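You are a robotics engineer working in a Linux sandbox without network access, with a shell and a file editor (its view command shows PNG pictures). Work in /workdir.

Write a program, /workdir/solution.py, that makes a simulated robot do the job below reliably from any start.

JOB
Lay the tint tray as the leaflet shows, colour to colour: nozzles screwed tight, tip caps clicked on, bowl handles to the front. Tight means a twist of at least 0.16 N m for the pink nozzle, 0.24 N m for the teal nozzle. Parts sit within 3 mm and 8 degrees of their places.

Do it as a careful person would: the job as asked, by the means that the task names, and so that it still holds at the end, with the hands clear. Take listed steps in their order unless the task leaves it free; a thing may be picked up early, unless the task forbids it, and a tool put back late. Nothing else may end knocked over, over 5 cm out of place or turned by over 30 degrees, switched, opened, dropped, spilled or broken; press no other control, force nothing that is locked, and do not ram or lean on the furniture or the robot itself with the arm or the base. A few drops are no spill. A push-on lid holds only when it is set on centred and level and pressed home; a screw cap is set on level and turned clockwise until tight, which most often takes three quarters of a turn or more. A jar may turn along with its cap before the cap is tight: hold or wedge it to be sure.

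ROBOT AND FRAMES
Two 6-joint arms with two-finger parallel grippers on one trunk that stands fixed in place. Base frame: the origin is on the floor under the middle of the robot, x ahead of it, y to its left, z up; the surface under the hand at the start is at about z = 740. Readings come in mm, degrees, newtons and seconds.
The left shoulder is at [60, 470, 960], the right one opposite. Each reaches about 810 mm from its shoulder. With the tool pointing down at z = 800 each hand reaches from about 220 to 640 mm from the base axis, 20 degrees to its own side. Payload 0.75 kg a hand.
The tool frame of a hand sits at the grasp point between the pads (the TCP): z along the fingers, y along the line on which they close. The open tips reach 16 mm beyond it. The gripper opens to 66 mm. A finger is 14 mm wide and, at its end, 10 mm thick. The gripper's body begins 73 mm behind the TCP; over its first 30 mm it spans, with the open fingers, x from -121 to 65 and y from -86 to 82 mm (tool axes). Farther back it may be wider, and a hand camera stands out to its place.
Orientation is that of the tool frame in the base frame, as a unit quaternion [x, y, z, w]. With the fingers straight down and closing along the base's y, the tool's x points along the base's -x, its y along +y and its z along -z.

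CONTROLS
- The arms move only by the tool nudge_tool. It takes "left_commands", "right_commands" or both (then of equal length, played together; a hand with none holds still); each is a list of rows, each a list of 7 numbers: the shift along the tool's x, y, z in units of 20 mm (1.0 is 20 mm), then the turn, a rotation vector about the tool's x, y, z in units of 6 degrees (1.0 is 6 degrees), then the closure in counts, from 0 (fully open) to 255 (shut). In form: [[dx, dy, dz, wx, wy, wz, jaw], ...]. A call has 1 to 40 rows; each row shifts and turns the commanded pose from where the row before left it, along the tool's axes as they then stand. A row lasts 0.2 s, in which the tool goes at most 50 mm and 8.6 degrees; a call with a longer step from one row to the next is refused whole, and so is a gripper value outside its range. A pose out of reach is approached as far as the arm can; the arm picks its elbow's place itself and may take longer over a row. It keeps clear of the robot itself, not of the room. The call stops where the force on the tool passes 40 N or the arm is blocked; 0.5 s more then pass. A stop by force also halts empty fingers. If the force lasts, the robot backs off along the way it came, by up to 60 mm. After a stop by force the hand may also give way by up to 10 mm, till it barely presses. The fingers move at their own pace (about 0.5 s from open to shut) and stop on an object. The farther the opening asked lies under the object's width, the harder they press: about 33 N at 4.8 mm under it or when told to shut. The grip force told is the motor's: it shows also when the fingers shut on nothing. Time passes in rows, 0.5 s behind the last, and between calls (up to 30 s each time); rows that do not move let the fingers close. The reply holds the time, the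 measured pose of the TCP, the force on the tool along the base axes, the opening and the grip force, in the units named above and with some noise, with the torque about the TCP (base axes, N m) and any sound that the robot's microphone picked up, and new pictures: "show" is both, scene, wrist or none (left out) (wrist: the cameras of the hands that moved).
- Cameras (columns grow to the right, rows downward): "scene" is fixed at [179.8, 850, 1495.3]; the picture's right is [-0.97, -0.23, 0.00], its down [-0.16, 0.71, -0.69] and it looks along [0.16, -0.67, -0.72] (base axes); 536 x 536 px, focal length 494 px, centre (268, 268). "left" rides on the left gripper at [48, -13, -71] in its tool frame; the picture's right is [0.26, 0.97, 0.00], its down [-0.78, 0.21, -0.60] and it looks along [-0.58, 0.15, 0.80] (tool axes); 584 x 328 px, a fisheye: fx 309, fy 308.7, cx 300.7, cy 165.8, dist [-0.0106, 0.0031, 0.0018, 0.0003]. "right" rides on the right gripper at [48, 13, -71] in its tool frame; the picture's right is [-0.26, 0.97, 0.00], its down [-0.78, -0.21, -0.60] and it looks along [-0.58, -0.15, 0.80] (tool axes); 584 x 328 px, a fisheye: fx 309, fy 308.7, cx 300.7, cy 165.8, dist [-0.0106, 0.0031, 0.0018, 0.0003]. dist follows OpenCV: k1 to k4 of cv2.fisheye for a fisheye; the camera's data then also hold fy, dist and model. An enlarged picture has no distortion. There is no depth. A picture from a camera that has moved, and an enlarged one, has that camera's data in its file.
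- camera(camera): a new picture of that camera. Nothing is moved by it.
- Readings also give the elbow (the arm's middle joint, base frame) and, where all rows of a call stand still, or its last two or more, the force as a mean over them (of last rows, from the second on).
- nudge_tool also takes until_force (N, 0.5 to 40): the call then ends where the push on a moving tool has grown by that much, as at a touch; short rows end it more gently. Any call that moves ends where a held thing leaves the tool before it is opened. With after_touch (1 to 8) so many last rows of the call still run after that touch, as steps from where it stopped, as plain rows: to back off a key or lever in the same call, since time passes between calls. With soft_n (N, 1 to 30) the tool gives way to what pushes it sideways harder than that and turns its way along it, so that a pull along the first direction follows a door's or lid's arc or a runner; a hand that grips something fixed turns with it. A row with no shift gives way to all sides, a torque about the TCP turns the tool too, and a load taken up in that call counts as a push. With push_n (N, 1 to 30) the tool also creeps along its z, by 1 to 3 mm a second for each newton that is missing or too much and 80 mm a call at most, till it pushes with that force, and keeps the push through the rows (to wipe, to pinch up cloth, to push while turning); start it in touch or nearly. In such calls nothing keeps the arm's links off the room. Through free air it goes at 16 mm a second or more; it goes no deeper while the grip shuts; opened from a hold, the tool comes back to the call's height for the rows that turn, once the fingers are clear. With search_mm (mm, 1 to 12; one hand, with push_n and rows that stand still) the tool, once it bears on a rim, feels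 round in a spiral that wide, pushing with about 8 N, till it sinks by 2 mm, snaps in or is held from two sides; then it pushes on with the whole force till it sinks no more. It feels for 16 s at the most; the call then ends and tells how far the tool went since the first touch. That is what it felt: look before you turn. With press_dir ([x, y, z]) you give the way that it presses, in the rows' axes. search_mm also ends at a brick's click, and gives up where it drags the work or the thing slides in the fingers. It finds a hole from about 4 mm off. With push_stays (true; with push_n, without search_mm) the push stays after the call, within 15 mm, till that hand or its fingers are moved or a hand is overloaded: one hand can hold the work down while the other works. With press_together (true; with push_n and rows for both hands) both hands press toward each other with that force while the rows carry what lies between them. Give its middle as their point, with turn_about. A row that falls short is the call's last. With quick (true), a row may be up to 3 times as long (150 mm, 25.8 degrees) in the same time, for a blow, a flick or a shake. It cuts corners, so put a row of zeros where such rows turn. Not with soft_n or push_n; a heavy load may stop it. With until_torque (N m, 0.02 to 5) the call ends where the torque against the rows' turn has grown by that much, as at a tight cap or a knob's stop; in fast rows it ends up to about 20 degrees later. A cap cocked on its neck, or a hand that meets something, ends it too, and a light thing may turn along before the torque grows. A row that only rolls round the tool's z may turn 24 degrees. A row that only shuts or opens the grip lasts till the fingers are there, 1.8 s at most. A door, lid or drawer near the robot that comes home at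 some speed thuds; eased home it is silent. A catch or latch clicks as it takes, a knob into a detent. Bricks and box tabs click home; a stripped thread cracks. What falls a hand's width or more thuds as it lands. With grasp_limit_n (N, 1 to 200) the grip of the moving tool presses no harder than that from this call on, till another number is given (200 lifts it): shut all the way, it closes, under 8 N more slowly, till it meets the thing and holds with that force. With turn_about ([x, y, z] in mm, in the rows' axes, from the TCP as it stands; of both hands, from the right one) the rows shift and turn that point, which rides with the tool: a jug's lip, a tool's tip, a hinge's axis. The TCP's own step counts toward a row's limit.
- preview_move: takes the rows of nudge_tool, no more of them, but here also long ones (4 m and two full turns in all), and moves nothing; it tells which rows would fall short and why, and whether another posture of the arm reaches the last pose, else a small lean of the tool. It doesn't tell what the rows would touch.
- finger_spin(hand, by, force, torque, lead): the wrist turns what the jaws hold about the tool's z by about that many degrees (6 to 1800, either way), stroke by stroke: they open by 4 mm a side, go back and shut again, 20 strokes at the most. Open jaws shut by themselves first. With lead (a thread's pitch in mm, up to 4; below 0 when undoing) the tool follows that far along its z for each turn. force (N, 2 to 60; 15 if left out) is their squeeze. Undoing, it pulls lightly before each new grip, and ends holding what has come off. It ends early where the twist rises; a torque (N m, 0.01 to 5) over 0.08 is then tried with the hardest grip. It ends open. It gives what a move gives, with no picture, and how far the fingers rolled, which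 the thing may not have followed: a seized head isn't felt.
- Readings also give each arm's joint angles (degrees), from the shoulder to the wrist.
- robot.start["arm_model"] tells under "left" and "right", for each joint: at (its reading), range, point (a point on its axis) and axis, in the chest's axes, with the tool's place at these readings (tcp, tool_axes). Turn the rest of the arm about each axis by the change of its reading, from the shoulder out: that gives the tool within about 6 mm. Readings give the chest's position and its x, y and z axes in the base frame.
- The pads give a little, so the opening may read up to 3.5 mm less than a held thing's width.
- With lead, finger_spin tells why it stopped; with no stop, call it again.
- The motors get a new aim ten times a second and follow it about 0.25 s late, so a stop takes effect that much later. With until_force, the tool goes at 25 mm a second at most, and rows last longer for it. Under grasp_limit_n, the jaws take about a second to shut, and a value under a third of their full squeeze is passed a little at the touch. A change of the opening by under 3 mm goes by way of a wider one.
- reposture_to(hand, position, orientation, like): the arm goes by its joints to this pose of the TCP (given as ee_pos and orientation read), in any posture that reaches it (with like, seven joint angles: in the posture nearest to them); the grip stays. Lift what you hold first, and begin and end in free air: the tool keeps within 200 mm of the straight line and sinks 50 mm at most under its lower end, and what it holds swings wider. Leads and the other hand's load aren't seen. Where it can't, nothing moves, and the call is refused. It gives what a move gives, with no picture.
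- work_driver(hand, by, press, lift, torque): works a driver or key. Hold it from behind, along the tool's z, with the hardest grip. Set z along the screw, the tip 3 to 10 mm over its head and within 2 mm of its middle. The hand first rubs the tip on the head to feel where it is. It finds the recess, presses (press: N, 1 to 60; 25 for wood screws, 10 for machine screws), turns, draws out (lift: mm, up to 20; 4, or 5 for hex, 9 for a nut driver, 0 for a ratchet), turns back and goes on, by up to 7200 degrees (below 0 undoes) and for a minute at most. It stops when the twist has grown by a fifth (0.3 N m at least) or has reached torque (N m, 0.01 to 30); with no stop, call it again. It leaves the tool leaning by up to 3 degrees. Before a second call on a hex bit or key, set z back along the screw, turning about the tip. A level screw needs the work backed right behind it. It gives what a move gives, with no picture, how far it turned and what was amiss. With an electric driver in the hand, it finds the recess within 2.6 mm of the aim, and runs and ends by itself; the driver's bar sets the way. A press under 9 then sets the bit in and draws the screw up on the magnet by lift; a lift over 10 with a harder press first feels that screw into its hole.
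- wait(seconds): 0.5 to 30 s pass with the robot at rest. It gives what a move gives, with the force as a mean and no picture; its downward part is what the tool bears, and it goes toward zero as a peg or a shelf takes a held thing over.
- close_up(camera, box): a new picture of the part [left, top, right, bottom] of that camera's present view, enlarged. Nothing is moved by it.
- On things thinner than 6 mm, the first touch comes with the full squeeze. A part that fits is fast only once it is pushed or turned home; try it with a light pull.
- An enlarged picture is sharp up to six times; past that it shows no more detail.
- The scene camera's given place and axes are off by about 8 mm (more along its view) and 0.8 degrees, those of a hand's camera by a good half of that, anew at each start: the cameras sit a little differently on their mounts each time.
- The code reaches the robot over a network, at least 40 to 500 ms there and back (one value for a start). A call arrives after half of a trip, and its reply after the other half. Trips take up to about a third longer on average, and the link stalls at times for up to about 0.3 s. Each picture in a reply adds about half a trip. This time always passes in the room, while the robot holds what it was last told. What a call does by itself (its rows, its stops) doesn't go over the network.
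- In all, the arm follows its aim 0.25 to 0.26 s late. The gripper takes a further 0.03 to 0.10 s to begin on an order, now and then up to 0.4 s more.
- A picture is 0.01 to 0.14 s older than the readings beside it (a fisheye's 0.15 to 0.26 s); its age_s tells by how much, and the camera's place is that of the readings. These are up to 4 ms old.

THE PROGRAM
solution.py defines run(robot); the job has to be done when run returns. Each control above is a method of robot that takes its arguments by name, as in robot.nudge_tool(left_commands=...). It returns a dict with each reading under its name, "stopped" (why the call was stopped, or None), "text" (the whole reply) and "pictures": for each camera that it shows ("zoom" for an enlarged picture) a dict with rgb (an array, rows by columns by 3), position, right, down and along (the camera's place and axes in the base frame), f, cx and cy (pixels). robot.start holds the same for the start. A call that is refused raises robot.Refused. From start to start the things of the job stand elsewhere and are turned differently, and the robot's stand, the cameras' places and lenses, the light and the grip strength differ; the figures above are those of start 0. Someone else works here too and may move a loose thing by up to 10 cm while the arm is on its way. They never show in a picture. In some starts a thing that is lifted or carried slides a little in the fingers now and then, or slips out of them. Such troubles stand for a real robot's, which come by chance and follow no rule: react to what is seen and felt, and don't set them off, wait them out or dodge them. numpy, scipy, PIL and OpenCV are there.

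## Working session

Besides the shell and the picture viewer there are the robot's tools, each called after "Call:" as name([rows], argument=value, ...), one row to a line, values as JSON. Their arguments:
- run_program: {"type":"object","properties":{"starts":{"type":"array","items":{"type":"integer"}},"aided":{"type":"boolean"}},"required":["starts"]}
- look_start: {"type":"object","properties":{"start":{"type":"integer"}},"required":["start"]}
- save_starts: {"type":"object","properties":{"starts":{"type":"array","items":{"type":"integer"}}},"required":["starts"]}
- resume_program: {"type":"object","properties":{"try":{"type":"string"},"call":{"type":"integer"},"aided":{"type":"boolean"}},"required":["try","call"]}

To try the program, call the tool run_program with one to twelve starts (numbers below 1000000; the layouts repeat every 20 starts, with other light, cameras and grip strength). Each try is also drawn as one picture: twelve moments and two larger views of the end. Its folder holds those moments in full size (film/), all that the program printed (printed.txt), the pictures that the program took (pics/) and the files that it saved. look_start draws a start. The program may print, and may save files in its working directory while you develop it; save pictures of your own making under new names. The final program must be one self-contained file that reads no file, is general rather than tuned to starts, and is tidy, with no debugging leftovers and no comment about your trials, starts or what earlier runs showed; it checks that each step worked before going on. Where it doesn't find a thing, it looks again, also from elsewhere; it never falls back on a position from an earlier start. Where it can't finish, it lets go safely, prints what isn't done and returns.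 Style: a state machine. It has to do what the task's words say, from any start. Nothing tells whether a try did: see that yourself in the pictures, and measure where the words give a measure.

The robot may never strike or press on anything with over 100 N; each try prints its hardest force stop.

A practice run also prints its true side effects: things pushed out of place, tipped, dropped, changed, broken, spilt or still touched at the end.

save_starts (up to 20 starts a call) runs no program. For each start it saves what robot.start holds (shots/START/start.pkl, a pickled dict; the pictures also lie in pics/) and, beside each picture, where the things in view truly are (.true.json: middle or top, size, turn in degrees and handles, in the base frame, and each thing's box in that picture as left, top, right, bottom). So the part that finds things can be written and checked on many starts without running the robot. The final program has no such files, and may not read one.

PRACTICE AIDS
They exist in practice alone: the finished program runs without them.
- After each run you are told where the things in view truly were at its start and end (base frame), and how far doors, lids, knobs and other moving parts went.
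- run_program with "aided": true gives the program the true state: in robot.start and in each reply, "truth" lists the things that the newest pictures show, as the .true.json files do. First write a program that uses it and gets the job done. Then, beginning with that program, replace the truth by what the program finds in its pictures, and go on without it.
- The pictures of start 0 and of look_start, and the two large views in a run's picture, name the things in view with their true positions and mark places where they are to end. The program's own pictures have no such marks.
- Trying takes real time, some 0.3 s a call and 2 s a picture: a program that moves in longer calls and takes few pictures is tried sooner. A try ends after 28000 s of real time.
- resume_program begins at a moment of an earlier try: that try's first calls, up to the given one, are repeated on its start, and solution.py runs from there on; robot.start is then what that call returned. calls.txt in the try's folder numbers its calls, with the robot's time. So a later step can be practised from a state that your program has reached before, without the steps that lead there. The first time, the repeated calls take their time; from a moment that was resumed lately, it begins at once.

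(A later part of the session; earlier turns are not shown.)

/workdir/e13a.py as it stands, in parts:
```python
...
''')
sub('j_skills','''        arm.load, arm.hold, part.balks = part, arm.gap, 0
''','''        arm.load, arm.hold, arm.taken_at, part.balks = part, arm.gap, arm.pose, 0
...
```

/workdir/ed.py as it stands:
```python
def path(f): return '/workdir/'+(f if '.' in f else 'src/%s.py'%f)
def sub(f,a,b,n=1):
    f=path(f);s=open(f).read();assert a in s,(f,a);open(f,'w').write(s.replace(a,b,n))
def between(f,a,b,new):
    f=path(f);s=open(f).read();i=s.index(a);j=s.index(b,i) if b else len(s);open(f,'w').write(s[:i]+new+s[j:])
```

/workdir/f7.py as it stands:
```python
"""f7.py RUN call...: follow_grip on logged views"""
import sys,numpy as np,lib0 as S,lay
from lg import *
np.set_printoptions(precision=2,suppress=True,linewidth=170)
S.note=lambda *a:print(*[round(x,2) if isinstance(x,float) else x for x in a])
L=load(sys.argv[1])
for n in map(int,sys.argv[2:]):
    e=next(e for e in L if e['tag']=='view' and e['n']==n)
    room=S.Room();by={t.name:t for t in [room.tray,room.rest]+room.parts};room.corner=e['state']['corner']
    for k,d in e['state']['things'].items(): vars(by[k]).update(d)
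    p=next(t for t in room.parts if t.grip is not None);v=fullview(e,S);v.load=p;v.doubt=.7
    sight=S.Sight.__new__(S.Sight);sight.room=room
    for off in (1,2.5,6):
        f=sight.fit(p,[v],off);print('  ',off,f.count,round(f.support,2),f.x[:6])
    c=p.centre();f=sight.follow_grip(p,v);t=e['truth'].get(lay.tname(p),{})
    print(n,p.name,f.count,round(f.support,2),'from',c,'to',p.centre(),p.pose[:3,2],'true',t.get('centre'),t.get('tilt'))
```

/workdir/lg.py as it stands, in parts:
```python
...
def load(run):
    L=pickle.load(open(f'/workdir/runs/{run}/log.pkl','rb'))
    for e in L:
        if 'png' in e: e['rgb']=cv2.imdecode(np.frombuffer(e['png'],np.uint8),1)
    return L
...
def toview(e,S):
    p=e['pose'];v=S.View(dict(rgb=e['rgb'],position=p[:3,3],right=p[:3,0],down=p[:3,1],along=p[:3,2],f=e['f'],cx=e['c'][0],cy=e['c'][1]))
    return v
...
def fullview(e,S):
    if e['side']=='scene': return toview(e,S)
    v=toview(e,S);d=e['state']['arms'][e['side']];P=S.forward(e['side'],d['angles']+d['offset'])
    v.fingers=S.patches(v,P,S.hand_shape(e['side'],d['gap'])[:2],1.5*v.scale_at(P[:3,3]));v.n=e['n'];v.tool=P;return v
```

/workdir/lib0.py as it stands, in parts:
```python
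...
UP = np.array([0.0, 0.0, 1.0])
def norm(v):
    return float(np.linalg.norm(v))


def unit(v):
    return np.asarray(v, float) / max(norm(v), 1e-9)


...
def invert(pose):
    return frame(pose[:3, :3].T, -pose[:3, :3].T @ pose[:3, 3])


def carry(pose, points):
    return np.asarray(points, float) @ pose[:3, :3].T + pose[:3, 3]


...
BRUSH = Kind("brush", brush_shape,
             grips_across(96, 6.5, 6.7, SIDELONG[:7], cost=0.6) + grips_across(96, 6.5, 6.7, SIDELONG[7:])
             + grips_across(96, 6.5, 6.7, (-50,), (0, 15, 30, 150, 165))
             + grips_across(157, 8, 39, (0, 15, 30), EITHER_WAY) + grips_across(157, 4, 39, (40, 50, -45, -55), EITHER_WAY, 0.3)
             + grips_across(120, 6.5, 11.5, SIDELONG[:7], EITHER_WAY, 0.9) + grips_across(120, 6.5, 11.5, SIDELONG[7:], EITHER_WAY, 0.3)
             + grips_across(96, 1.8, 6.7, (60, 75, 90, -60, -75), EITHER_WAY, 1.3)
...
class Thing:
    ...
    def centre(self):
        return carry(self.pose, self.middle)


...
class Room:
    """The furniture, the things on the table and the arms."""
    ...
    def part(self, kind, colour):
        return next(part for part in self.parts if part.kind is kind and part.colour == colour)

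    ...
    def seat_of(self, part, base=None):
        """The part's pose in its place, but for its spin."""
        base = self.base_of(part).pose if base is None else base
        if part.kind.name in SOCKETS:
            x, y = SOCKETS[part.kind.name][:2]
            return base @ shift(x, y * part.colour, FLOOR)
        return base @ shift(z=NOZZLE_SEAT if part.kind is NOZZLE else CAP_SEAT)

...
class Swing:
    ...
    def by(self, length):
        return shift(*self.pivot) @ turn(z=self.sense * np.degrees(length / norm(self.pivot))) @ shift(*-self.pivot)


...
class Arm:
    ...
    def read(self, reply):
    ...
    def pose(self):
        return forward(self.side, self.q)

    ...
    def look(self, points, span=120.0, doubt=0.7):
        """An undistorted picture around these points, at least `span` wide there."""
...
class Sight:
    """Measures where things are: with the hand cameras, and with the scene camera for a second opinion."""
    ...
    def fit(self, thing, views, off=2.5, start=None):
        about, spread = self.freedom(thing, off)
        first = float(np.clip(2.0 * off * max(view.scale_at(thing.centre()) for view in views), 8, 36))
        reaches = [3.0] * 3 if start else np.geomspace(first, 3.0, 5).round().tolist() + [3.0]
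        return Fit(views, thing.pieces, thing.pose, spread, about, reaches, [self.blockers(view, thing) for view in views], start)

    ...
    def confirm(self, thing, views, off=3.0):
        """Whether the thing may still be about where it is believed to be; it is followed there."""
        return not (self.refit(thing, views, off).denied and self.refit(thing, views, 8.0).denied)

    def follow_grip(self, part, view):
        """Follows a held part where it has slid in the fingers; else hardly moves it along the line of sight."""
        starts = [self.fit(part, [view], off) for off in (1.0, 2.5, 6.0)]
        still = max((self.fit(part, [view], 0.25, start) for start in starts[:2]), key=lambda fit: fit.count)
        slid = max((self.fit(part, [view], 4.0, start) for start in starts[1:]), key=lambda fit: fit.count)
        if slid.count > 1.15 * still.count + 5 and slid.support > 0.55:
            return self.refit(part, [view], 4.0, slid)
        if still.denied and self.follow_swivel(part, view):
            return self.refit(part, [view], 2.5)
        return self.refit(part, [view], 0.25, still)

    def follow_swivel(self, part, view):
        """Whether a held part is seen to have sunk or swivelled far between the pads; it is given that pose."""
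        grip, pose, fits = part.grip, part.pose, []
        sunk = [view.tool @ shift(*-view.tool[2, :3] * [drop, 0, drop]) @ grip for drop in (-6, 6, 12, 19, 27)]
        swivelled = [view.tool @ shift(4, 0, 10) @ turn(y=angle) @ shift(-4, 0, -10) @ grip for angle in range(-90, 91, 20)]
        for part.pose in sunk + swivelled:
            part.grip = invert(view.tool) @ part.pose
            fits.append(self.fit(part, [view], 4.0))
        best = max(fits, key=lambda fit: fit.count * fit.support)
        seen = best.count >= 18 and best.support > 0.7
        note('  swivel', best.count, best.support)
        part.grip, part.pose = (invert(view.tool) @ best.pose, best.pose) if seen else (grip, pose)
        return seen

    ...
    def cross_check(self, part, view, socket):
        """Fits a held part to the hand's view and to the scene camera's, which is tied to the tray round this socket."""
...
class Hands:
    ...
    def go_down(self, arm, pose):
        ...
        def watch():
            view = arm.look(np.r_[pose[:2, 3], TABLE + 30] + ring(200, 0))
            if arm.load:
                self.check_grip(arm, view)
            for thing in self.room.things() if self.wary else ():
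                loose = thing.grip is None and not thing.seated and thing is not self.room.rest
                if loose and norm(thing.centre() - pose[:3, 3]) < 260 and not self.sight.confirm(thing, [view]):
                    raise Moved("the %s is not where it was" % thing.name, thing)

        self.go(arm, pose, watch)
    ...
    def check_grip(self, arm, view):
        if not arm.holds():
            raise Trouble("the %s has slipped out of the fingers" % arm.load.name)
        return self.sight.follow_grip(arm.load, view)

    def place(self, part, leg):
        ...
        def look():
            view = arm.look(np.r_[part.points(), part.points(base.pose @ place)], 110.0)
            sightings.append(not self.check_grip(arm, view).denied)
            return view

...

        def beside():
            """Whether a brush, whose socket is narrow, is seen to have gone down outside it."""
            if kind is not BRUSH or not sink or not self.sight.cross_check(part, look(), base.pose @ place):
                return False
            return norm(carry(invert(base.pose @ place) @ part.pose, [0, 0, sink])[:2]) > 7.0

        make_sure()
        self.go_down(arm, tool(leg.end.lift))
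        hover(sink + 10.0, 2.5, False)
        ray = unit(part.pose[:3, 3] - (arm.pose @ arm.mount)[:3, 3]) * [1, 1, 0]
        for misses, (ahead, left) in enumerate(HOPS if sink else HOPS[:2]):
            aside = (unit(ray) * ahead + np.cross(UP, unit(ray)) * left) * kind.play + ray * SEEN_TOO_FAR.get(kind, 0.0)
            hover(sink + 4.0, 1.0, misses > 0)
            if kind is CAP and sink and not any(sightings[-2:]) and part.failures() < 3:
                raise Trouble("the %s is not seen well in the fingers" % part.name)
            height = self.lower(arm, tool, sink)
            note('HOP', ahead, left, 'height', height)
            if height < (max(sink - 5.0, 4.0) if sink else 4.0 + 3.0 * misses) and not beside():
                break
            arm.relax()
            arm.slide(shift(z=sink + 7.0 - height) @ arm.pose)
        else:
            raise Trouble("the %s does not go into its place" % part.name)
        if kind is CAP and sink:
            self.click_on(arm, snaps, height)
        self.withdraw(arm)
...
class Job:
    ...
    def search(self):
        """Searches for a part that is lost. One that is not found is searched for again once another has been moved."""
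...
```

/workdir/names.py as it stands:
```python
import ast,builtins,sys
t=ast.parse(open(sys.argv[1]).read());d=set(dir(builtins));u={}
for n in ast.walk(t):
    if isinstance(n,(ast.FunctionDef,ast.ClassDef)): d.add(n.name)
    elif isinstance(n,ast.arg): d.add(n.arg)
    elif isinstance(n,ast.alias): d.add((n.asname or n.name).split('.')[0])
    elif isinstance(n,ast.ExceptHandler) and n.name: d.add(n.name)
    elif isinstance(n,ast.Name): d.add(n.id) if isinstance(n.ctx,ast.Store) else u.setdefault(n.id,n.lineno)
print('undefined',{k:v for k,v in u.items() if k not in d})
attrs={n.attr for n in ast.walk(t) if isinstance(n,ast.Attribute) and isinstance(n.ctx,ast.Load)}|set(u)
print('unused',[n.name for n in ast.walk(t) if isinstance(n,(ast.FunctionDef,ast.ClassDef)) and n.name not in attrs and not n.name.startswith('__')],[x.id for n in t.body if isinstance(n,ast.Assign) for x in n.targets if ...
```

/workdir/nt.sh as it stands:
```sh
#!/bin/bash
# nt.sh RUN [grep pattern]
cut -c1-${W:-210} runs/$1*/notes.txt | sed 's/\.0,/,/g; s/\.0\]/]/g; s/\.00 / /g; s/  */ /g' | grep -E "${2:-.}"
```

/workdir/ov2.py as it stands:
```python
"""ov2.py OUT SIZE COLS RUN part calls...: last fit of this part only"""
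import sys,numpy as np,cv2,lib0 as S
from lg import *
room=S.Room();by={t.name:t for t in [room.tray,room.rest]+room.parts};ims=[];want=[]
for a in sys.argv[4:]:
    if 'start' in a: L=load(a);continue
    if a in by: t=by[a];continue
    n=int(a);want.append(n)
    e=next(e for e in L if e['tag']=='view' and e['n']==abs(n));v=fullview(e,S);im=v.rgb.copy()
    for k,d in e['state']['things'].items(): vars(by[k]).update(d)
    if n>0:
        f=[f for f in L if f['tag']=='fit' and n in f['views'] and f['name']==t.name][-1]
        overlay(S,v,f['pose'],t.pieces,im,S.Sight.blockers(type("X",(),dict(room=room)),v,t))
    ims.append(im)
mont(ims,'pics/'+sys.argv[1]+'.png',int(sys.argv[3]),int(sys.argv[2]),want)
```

```bash
cd /workdir && export OMP_NUM_THREADS=1 OPENBLAS_NUM_THREADS=1; W=260 ./nt.sh 039_start112 'cross|fit tray' | awk -F'[][ ]' '$2>=1297 && $2<=1341' | cut -c1-260; python ov2.py t 380 4 039_start112 'teal brush' 1309 1311 1332 1333 -1333 039_start109 914 940 -941
```

```text
[1297 2142s] fit tray OK n [82] sup 1 moved [0.29 1.28 0.52] 0.2deg doubt 1.0 err [ 4.66 -3.85 0.09] tilt true 0 mine 0.5
[1300 2147s] fit tray OK n [54] sup 1 moved [-0.52 0.47 -0.18] 0.1deg doubt 1.0 err [ 4.14 -3.38 -0.09] tilt true 0 mine 0.5
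[1300 2147s] fit tray OK n [34] sup 0.89 moved [-0.01 0.11 0.11] 0.1deg doubt 1.1 err [ 4.13 -3.27 0.02] tilt true 0 mine 0.4
[1301 2147s] cross [89 69] [116 88] foot moved [ 2.58 -2.55 1.03] hand off [-0.08 0.03 -0.3 ] doubt 1.76 err [-1.35 -2.13 3.62] tilt true 8 mine 7.3 err [-0.36 -3.25 4.43] tilt true 8 mine 8.2
[1310 2158s] fit tray OK n [43] sup 1 moved [-0.27 -0.08 -0.05] 0.1deg doubt 1.0 err [ 3.86 -3.35 -0.04] tilt true 0 mine 0.4
[1310 2158s] fit tray OK n [37] sup 0.90 moved [0.05 0.1 0.18] 0.1deg doubt 1.0 err [ 3.91 -3.25 0.15] tilt true 0 mine 0.4
[1311 2158s] cross [85 88] [102 103] foot moved [-3.19 6.26 0.22] hand off [ 0.29 0.03 -0.55] doubt 2.47 err [ 0.81 -2.92 4.16] tilt true 1 mine 1.3 err [-0.51 -0.16 4.39] tilt true 1 mine 1.1
[1333 2184s] cross [71 70] [91 89] foot moved [ 1.4 3.61 -0.2 ] hand off [ 0.29 0.1 -0.25] doubt 2.86 err [-1.59 -0.82 4.2 ] tilt true 3 mine 0.5 err [-1.08 0.76 3.96] tilt true 3 mine 1.8
[1340 2192s] fit tray OK n [74] sup 0.95 moved [-0.45 0.14 -0.19] 0.2deg doubt 0.7 err [ 3.45 -3.11 -0.05] tilt true 0 mine 0.6Traceback (most recent call last):
  File "/workdir/ov2.py", line 12, in <module>
    f=[f for f in L if f['tag']=='fit' and n in f['views'] and f['name']==t.name][-1]
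      ~~~~~~~~~~~~~~~~~~~~~~~~~~~~~~~~~~~~~~~~~~~~~~~~~~~~~~~~~~~~~~~~~~~~~~~~~~~^^^^
IndexError: list index out of range
```

View /workdir/pics/t.png

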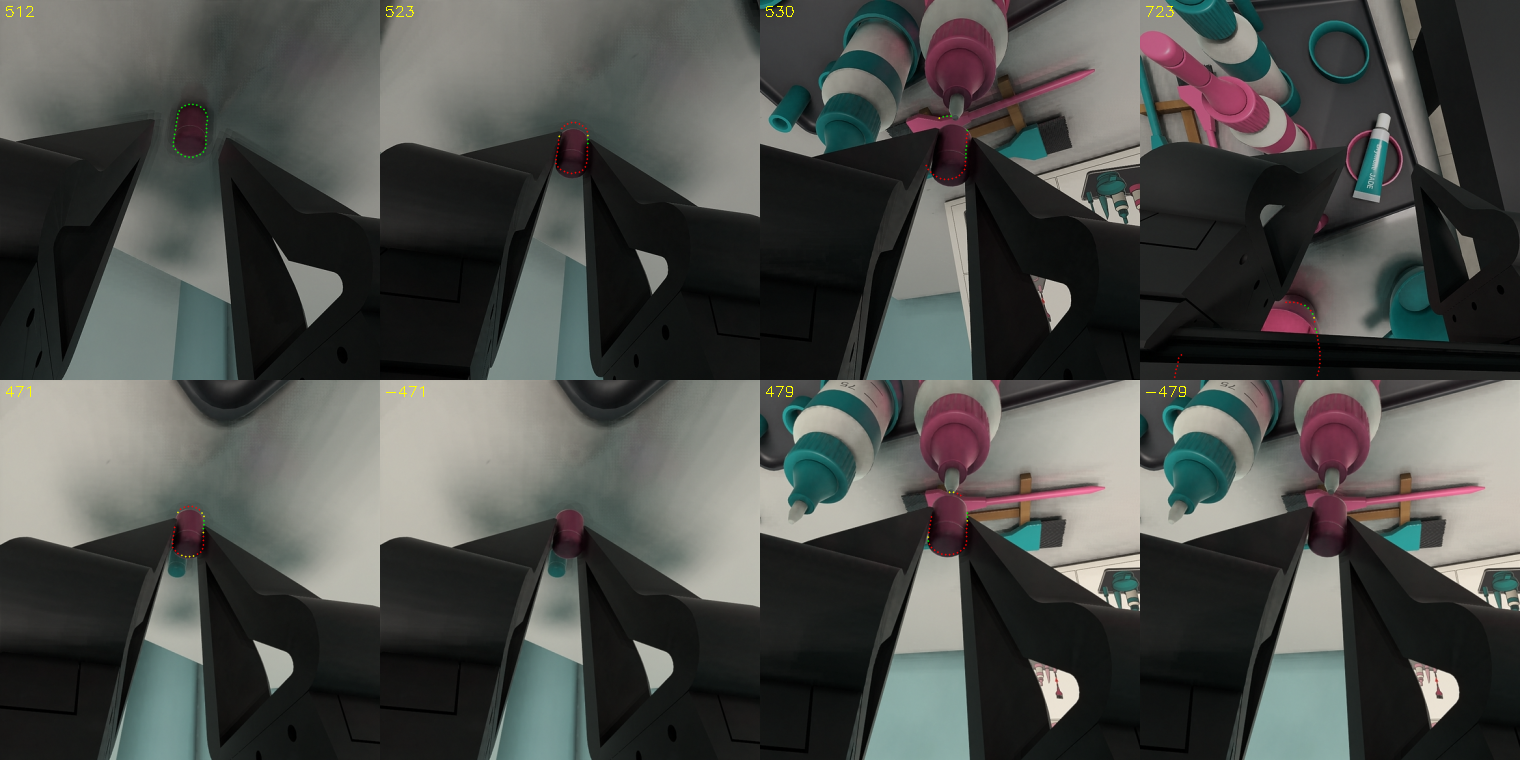

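```bash
cd /workdir && export OMP_NUM_THREADS=1 OPENBLAS_NUM_THREADS=1; python ov2.py t 380 4 039_start112 'teal brush' 1309 -1311 1332 -1333 039_start109 914 -916 940 -941
```

```text
(no output)
```

View /workdir/pics/t.png

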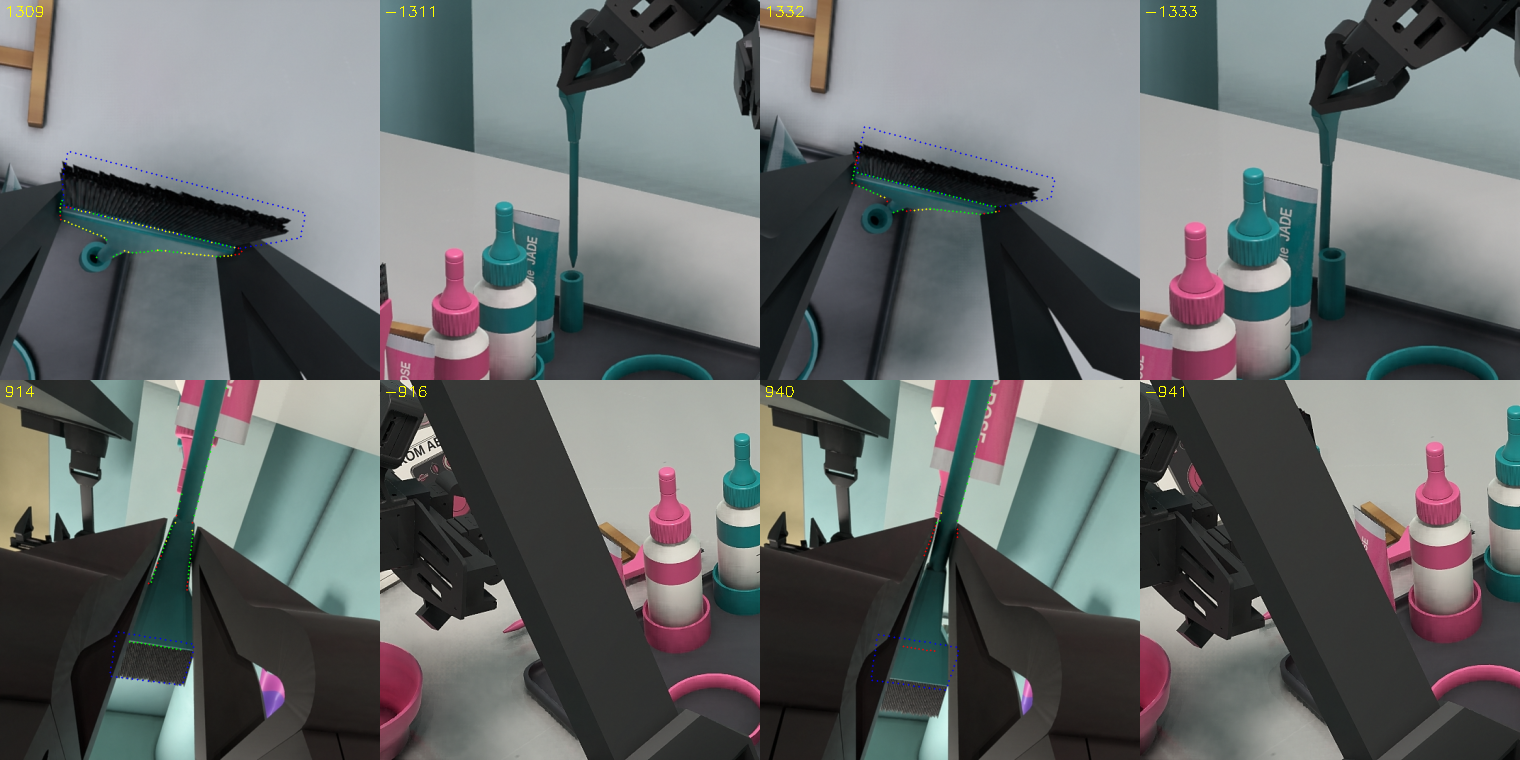

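```bash
cd /workdir && export OMP_NUM_THREADS=1 OPENBLAS_NUM_THREADS=1; cat > f8.py <<'E'
"""f8.py RUNS: the brush's check after lowering, on logged views"""
import sys,re,glob,numpy as np,lib0 as S,lay
from lg import *
np.set_printoptions(precision=1,suppress=True,linewidth=170)
S.note=lambda *a:None
for run in sys.argv[1:]:
  for d in sorted(glob.glob('runs/'+run+'*')):
    N=open(d+'/notes.txt').read().split('\n');L=None;name=''
    for i,l in enumerate(N):
        m=re.search(r'STATE \w+ (.*)',l)
        if m: name=m.group(1).strip()
        m=re.match(r'\[(\d+) .*HOP.*height (\S+)',l)
        if m and 'brush' in name and any(' tie ' in x for x in N[i+1:i+4]) and float(m.group(2))<40:
            n=int(m.group(1));L=L or load(d[5:]);V={e['n']:e for e in L if e['tag']=='view'}
            if n+2 not in V or V[n+2]['side']!='scene': continue
            e=V[n+1];room=S.Room();by={t.name:t for t in [room.tray,room.rest]+room.parts};room.corner=e['state']['corner']
            for k,x in e['state']['things'].items(): vars(by[k]).update(x)
            p=by[name];v=fullview(e,S);v.load=p;v.doubt=.7;sight=S.Sight.__new__(S.Sight);sight.room=room
            f=sight.follow_grip(p,v);sc=toview(V[n+2],S);sight.overlook=lambda *a:sc
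            seat=min((room.seat_of(room.part(S.BRUSH,c)) for c in(S.PINK,S.TEAL)),key=lambda s:S.norm(s[:3,3]-p.pose[:3,3]))
            h=S.carry(p.pose,[0,0,45])-seat[:3,3];ok=sight.cross_check(p,v,seat)
            z=(p.pose[:3,3]-seat[:3,3])[2];off=S.carry(p.pose,[0,0,45-z])-seat[:3,3];ray=S.unit((seat[:3,3]-sc.pose[:3,3])*[1,1,0])
            fell=any('not seen where it was put' in x for x in N[i:i+14])
            print(d[-8:],n,name[0],'h',m.group(2),'sup %.2f'%f.support,'hand',h[:2],ok,'z %.0f along %.1f across %.1f'%(z,off@ray,off@np.cross(S.UP,ray)),'FELL' if fell else '',flush=True)
E
(timeout 400 python f8.py 038 > o38.txt 2>&1 &); timeout 400 python f8.py 039; sleep 15; cat o38.txt
```

```text
_start25 923 p h 1.05 sup 0.92 hand [ 0.9 -0.1] False z 0 along 0.7 across 0.6 
Traceback (most recent call last):
  File "/workdir/f8.py", line 21, in <module>
    h=S.carry(p.pose,[0,0,45])-seat[:3,3];ok=sight.cross_check(p,v,seat)
                                             ~~~~~~~~~~~~~~~~~^^^^^^^^^^
  File "/workdir/lib0.py", line 1804, in cross_check
    note('  cross', fit.found, fit.expected, 'foot moved', fit.pose[:3, 3] - part.pose[:3, 3], 'hand off', fit.x[6:9], 'doubt', fit.doubt_at([0, 0, 0]), versus(part), versus(part, fit.pose))
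                                                                                                                                                         ^^^^^^
NameError: name 'versus' is not definedTraceback (most recent call last):
  File "/workdir/f8.py", line 21, in <module>
    h=S.carry(p.pose,[0,0,45])-seat[:3,3];ok=sight.cross_check(p,v,seat)
                                             ~~~~~~~~~~~~~~~~~^^^^^^^^^^
  File "/workdir/lib0.py", line 1804, in cross_check
    note('  cross', fit.found, fit.expected, 'foot moved', fit.pose[:3, 3] - part.pose[:3, 3], 'hand off', fit.x[6:9], 'doubt', fit.doubt_at([0, 0, 0]), versus(part), versus(part, fit.pose))
                                                                                                                                                         ^^^^^^
NameError: name 'versus' is not defined
```

```bash
cd /workdir && export OMP_NUM_THREADS=1 OPENBLAS_NUM_THREADS=1; sed -i 's/^S.note=lambda \*a:None/S.note=S.versus=lambda *a:None/' f8.py; (timeout 400 python f8.py 038 > o38.txt 2>&1 &); timeout 400 python f8.py 039 | cut -c6-; sleep 10; cut -c6- o38.txt
```

```text
100 1129 t h 1.47 sup 0.76 hand [0.5 0.5] True z 1 along -0.1 across 0.2 
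100 1193 p h 1.05 sup 0.67 hand [0.9 0.7] False z -0 along -0.3 across 1.1 
100 1249 p h 1.85 sup 0.91 hand [ 0.2 -0.5] True z 1 along 0.2 across 0.3 
101 822 t h 0.41 sup 0.89 hand [ 0.4 -1.4] True z 1 along 1.1 across -0.1 
101 932 p h 2.44 sup 0.97 hand [ 0.1 -0.2] True z 2 along 0.1 across 0.3 
102 776 t h 1.90 sup 0.88 hand [-0.2 -0.6] True z 1 along 0.8 across -0.5 
102 838 p h 1.78 sup 0.86 hand [-0.5 -1.7] False z 0 along 1.5 across -0.8 
102 894 p h -0.40 sup 0.95 hand [-0.3 -0.6] False z 0 along 0.5 across -0.4 
103 805 t h 2.78 sup 0.87 hand [-0.3  1.9] True z 2 along -0.6 across 0.5 
103 862 p h 1.53 sup 0.95 hand [ 0.8 -0.7] True z 1 along 1.8 across 0.5 
104 909 t h 1.92 sup 0.84 hand [ 0.3 -0.3] True z 2 along 0.9 across 0.3 
104 965 p h 1.62 sup 1.00 hand [1.1 1.4] False z 0 along -0.9 across 1.6 
104 1021 p h 1.51 sup 0.90 hand [-0.4 -0.9] False z 2 along 0.7 across -0.7 
108 879 t h 3.66 sup 0.72 hand [ 1.  -1.9] True z 3 along 1.8 across 0.5 
108 944 p h 2.74 sup 0.86 hand [-0.2  1.3] True z 1 along 0.1 across 0.4 
108 1008 p h 1.84 sup 0.94 hand [-1.9 -0.7] True z 2 along 0.1 across -0.2 
109 939 t h 30.06 sup 0.47 hand [ 0.3 -2.1] False z 29 along 1.5 across -1.5 FELL
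109 1012 t h 1.56 sup 0.94 hand [ 0.4 -0.6] False z 1 along 0.7 across -0.2 
109 1076 p h 0.07 sup 0.73 hand [ 0.1 -0.6] False z -1 along 0.4 across -0.5 
109 1140 p h 1.48 sup 0.86 hand [ 2.2 -0.5] False z 1 along 2.2 across 0.7 
112 1261 p h 1.60 sup 0.97 hand [-0.1 -0.5] True z 2 along 1.3 across 0.2 
112 1331 t h 2.93 sup 0.80 hand [ 4.8 -2.9] True z 3 along 2.4 across 5.2 FELL
112 1404 t h -0.65 sup 0.90 hand [ 1.8 -3.5] True z 0 along 3.4 across 0.6 
112 1467 t h 1.62 sup 0.90 hand [ 2.  -0.6] True z 2 along 1.0 across 0.2 
113 980 p h 2.01 sup 1.00 hand [-0.1 -1.2] True z 1 along 0.9 across -0.2 
113 1050 t h 2.28 sup 0.82 hand [ 1.1 -1.2] True z 2 along 0.8 across 0.2 
113 1118 t h 0.96 sup 0.85 hand [1.  0.6] True z 1 along -0.3 across 0.2 
114 1205 t h 2.40 sup 0.94 hand [0.4 0.6] True z 2 along -0.2 across -0.0 
114 1274 p h 3.11 sup 0.96 hand [ 1.8 -1. ] False z 1 along 1.3 across 1.6 
115 242 t h 1.48 sup 0.85 hand [-0.8 -0.5] True z 1 along 0.6 across -0.5 
115 1041 t h 0.97 sup 0.84 hand [ 0.5 -0. ] True z 1 along 0.1 across -0.5 
115 1095 p h 2.25 sup 0.57 hand [0.8 0.4] False z 2 along -0.1 across 0.9 
115 1151 p h 0.11 sup 0.94 hand [-0.4 -0. ] False z 0 along -0.1 across -0.4 
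t25 923 p h 1.05 sup 0.92 hand [ 0.9 -0.1] False z 0 along 0.7 across 0.6 
t25 995 t h 2.21 sup 0.89 hand [ 1.1 -0.4] True z 1 along 2.1 across 0.5 
t25 1058 t h 0.50 sup 0.82 hand [1.6 0.3] True z 0 along 0.0 across 0.2 
t26 867 t h 1.08 sup 0.77 hand [ 0.7 -2. ] True z 1 along 1.4 across 0.0 
t26 971 p h 1.76 sup 1.00 hand [ 1.2 -1.9] True z 1 along 3.1 across 0.7 
t36 876 p h 4.30 sup 0.95 hand [ 3.5 -1.8] True z 3 along 3.9 across 0.4 
t36 946 t h 2.00 sup 0.86 hand [ 0.2 -0.8] True z 1 along 0.8 across 0.6 
t39 817 t h 1.14 sup 0.81 hand [ 0.7 -0.2] True z 1 along 0.5 across -0.3 
t39 877 p h 0.22 sup 0.96 hand [ 0.3 -0.1] False z 0 along 0.2 across 0.2 
t54 1007 t h 0.69 sup 0.95 hand [2.  1.4] False z 1 along 2.3 across 0.3 
t54 1065 p h 0.62 sup 0.91 hand [ 0.2 -1.1] False z 0 along -0.6 across -0.9 
t57 914 t h 2.18 sup 0.91 hand [ 0.6 -0.1] True z 2 along -0.3 across 0.3 
t57 1023 p h 2.12 sup 0.92 hand [ 0.4 -1.3] True z 2 along 0.1 across 0.1 
t70 1018 t h 0.56 sup 0.95 hand [ 0.4 -1. ] False z 0 along -0.3 across -1.0 
t70 1080 p h 0.69 sup 0.66 hand [ 0.4 -0.1] False z 0 along 0.1 across -0.4 
t70 1135 p h 0.69 sup 0.93 hand [ 0.5 -0. ] False z 1 along 0.3 across -0.4 
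t71 176 t h 1.04 sup 0.84 hand [-0.7 -1.2] False z 1 along 0.8 across -1.2 
t71 331 t h 0.22 sup 0.87 hand [-1.6 -0.7] True z 0 along 0.1 across -0.6 
t71 1115 t h 0.77 sup 0.99 hand [-1.4 -1.2] True z 1 along 1.3 across 0.0 
t71 1177 p h 2.50 sup 0.85 hand [1.  0.9] False z 2 along -0.4 across 1.3 
t71 1231 p h 1.92 sup 0.95 hand [-0.2 -0.9] False z 2 along 0.8 across -0.6 
t78 209 t h 1.64 sup 0.81 hand [0.9 0.1] True z 2 along 0.6 across 0.3 
t78 351 t h -0.85 sup 0.75 hand [ 1.2 -0.2] True z -1 along 1.5 across 0.4 
t78 1251 t h 1.80 sup 0.82 hand [ 0.7 -2. ] True z 2 along 1.2 across 0.3 
t78 1317 p h 2.77 sup 0.94 hand [ 1.9 -0. ] True z 2 along 1.7 across 0.5 
t87 1032 p h 6.70 sup 0.99 hand [ 1.  -0.2] True z 1 along 1.2 across 0.8 
t87 1144 t h 1.94 sup 0.97 hand [1.  1.8] True z 2 along -1.8 across 0.6 
```

```bash
cd /workdir && export OMP_NUM_THREADS=1 OPENBLAS_NUM_THREADS=1; cat > e13d.py <<'E'
from ed import *
sub('h_sight','for drop in (-6, 6, 12, 19, 27)]','for drop in (-19, -12, -6, 6, 12, 19, 27)]')
sub('h_sight','''        if still.denied and self.follow_swivel(part, view):''','''        if still.support < 0.55 and self.follow_slip(part, view, still.count + 10):''')
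sub('h_sight','''    def follow_swivel(self, part, view):
        """Whether a held part is seen to have sunk or swivelled far between the pads; it is given that pose."""''','''    def follow_slip(self, part, view, least):
        """Whether a held part is seen, by at `least` so many edges, to have slid or swivelled far; it is given that pose."""''')
sub('h_sight','seen = best.count >= 18 and best.support > 0.7','seen = best.count >= max(least, 18) and best.support > 0.7')
sub('h_sight','''        sunk = [view''','''        slid = [view''')
sub('h_sight','in sunk + swivelled','in slid + swivelled')
sub('j_skills','''            sightings.append(not self.check_grip(arm, view).denied)
''','''            sightings.append(self.check_grip(arm, view))
''')
sub('j_skills','''not any(sightings[-2:]) and''','''all(fit.denied for fit in sightings[-2:]) and''')
sub('j_skills','''        def beside():
            """Whether a brush, whose socket is narrow, is seen to have gone down outside it."""
            if kind is not BRUSH or not sink or not self.sight.cross_check(part, look(), base.pose @ place):
                return False
            return norm(carry(invert(base.pose @ place) @ part.pose, [0, 0, sink])[:2]) > 7.0
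''','''        def outside():
            """Whether a brush, whose socket is narrow, seems to stand on its rim or to have gone down beside it."""
            if kind is not BRUSH or not sink:
                return False
            self.sight.cross_check(part, look(), base.pose @ place)
            socket = (base.pose @ place)[:3, 3]
            rise, sight_line = part.pose[2, 3] - socket[2], unit((socket - self.sight.scene.pose[:3, 3]) * [1, 1, 0])
            miss = carry(part.pose, [0, 0, sink - rise]) - socket
            too_high = rise > (sink - 5.0 if sightings[-1].support > 0.7 else 12.0)
            return too_high or abs(miss @ sight_line) > 6.5 or abs(miss @ np.cross(UP, sight_line)) > 3.0
''')
sub('j_skills','and not beside():','and not outside():')
sub('j_skills','''                loose = thing.grip is None and not thing.seated and thing is not self.room.rest
                if loose and norm(thing.centre() - pose[:3, 3]) < 260 and not self.sight.confirm(thing, [view]):
''','''                loose = thing.grip is None and not thing.seated and thing is not self.room.rest
                in_sight = norm(thing.centre() - pose[:3, 3]) < 260 and carry(invert(arm.pose), thing.centre())[2] > -20
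                if loose and in_sight and not self.sight.confirm(thing, [view]):
''')
E
python e13d.py && python bld.py z1 && python names.py final.py && python f7.py 039_start109 914 940 | grep -v '^   '; python f7.py 039_start100 523 525 530 | grep -v '^   '; python - <<'E'
import lib0 as S,numpy as np
from lg import *
L=load('039_start100')
for n in (723,732,741):
    e=next(e for e in L if e['tag']=='view' and e['n']==n);v=fullview(e,S);print(S.carry(S.invert(v.tool)@e['state']['things']['pink bowl']['pose'],[0,0,20]).round())
E
```

```text
undefined {}
unused [] []
914 teal brush 56 0.84 from [397.4  334.   890.26] to [397.32 333.8  893.68] [ 0.   -0.01  1.  ] true [394.0, 333.0, 890.0] 3
  swivel 59 0.76
940 teal brush 59 0.75 from [396.07 330.83 870.96] to [396.76 328.78 884.23] [-0.03  0.14  0.99] true [393.0, 332.0, 887.0] 3
  swivel 18 0.51
523 pink tip cap 2 0.06 from [396.39 -35.63 779.65] to [396.39 -35.63 779.65] [-0.  0.  1.] true [405.0, -40.0, 781.0] 0
  swivel 6 0.46
525 pink tip cap 3 0.2 from [382.34 240.08 927.64] to [382.34 240.08 927.64] [0.01 0.   1.  ] true [392.0, 236.0, 930.0] 1
  swivel 10 0.33
530 pink tip cap 7 0.26 from [381.25 242.13 915.27] to [381.25 242.13 915.27] [-0.    0.01  1.  ] true [391.0, 238.0, 918.0] 0
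[-238.  -66.  -25.]
[-237.  -65.  -29.]
[-252.  -62.  -33.]
```

```bash
cd /workdir && export OMP_NUM_THREADS=1 OPENBLAS_NUM_THREADS=1; python - <<'E'
from ed import *
sub('j_skills','thing.centre())[2] > -20','thing.centre())[2] > 0')
E
python bld.py final && python names.py solution.py && cmp solution.py final.py; wc -l solution.py; grep -n "note(\|DEV\|dev_\|checkpoint\|open(\|pickle\|truth\|versus\|traceback" solution.py; grep -n "#" solution.py | cut -c1-140; awk 'length>140' solution.py | wc -l; python -c "import solution; print(solution.run)"; cp solution.py final_040.py
```

```text
undefined {}
unused [] []
2659 solution.py
19:# ---------------------------------------------------------------- geometry
83:# ---------------------------------------------------------------- the arms' kinematics
157:# ---------------------------------------------------------------- pictures and outlines
440:# ---------------------------------------------------------------- shapes
549:#                     x, y of the pink one, outer radius, bore, mouth, height
572:# ---------------------------------------------------------------- the parts and the ways to hold them
614:    period: int  # the least turn about its axis after which it is the same
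615:    spin: float  # its turn in its place
616:    sink: float  # how deep it goes into or onto its place
617:    play: float  # by how much it may miss its place and still go in
618:    rests: list  # the poses in which it stays on level ground
619:    perch: object = None  # the pose in which it lies across a bowl's ring
688:# ---------------------------------------------------------------- the room, and keeping clear of it
859:# ---------------------------------------------------------------- planning
1227:#          tilt, force to the side, force downward
1269:# ---------------------------------------------------------------- ways through the room
1399:# ---------------------------------------------------------------- the arms
1401:#                   waist, shoulder, elbow, forearm, wrist, roll
1659:# ---------------------------------------------------------------- looking at things
1821:# ---------------------------------------------------------------- finding things
1823:# The merit that is wanted in each pass, and whether it is for propped parts.
2010:# ---------------------------------------------------------------- handling the parts
2315:# ---------------------------------------------------------------- looking round the table
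2413:# ---------------------------------------------------------------- the job
4
<function run at 0x7f2da88134c0>
```

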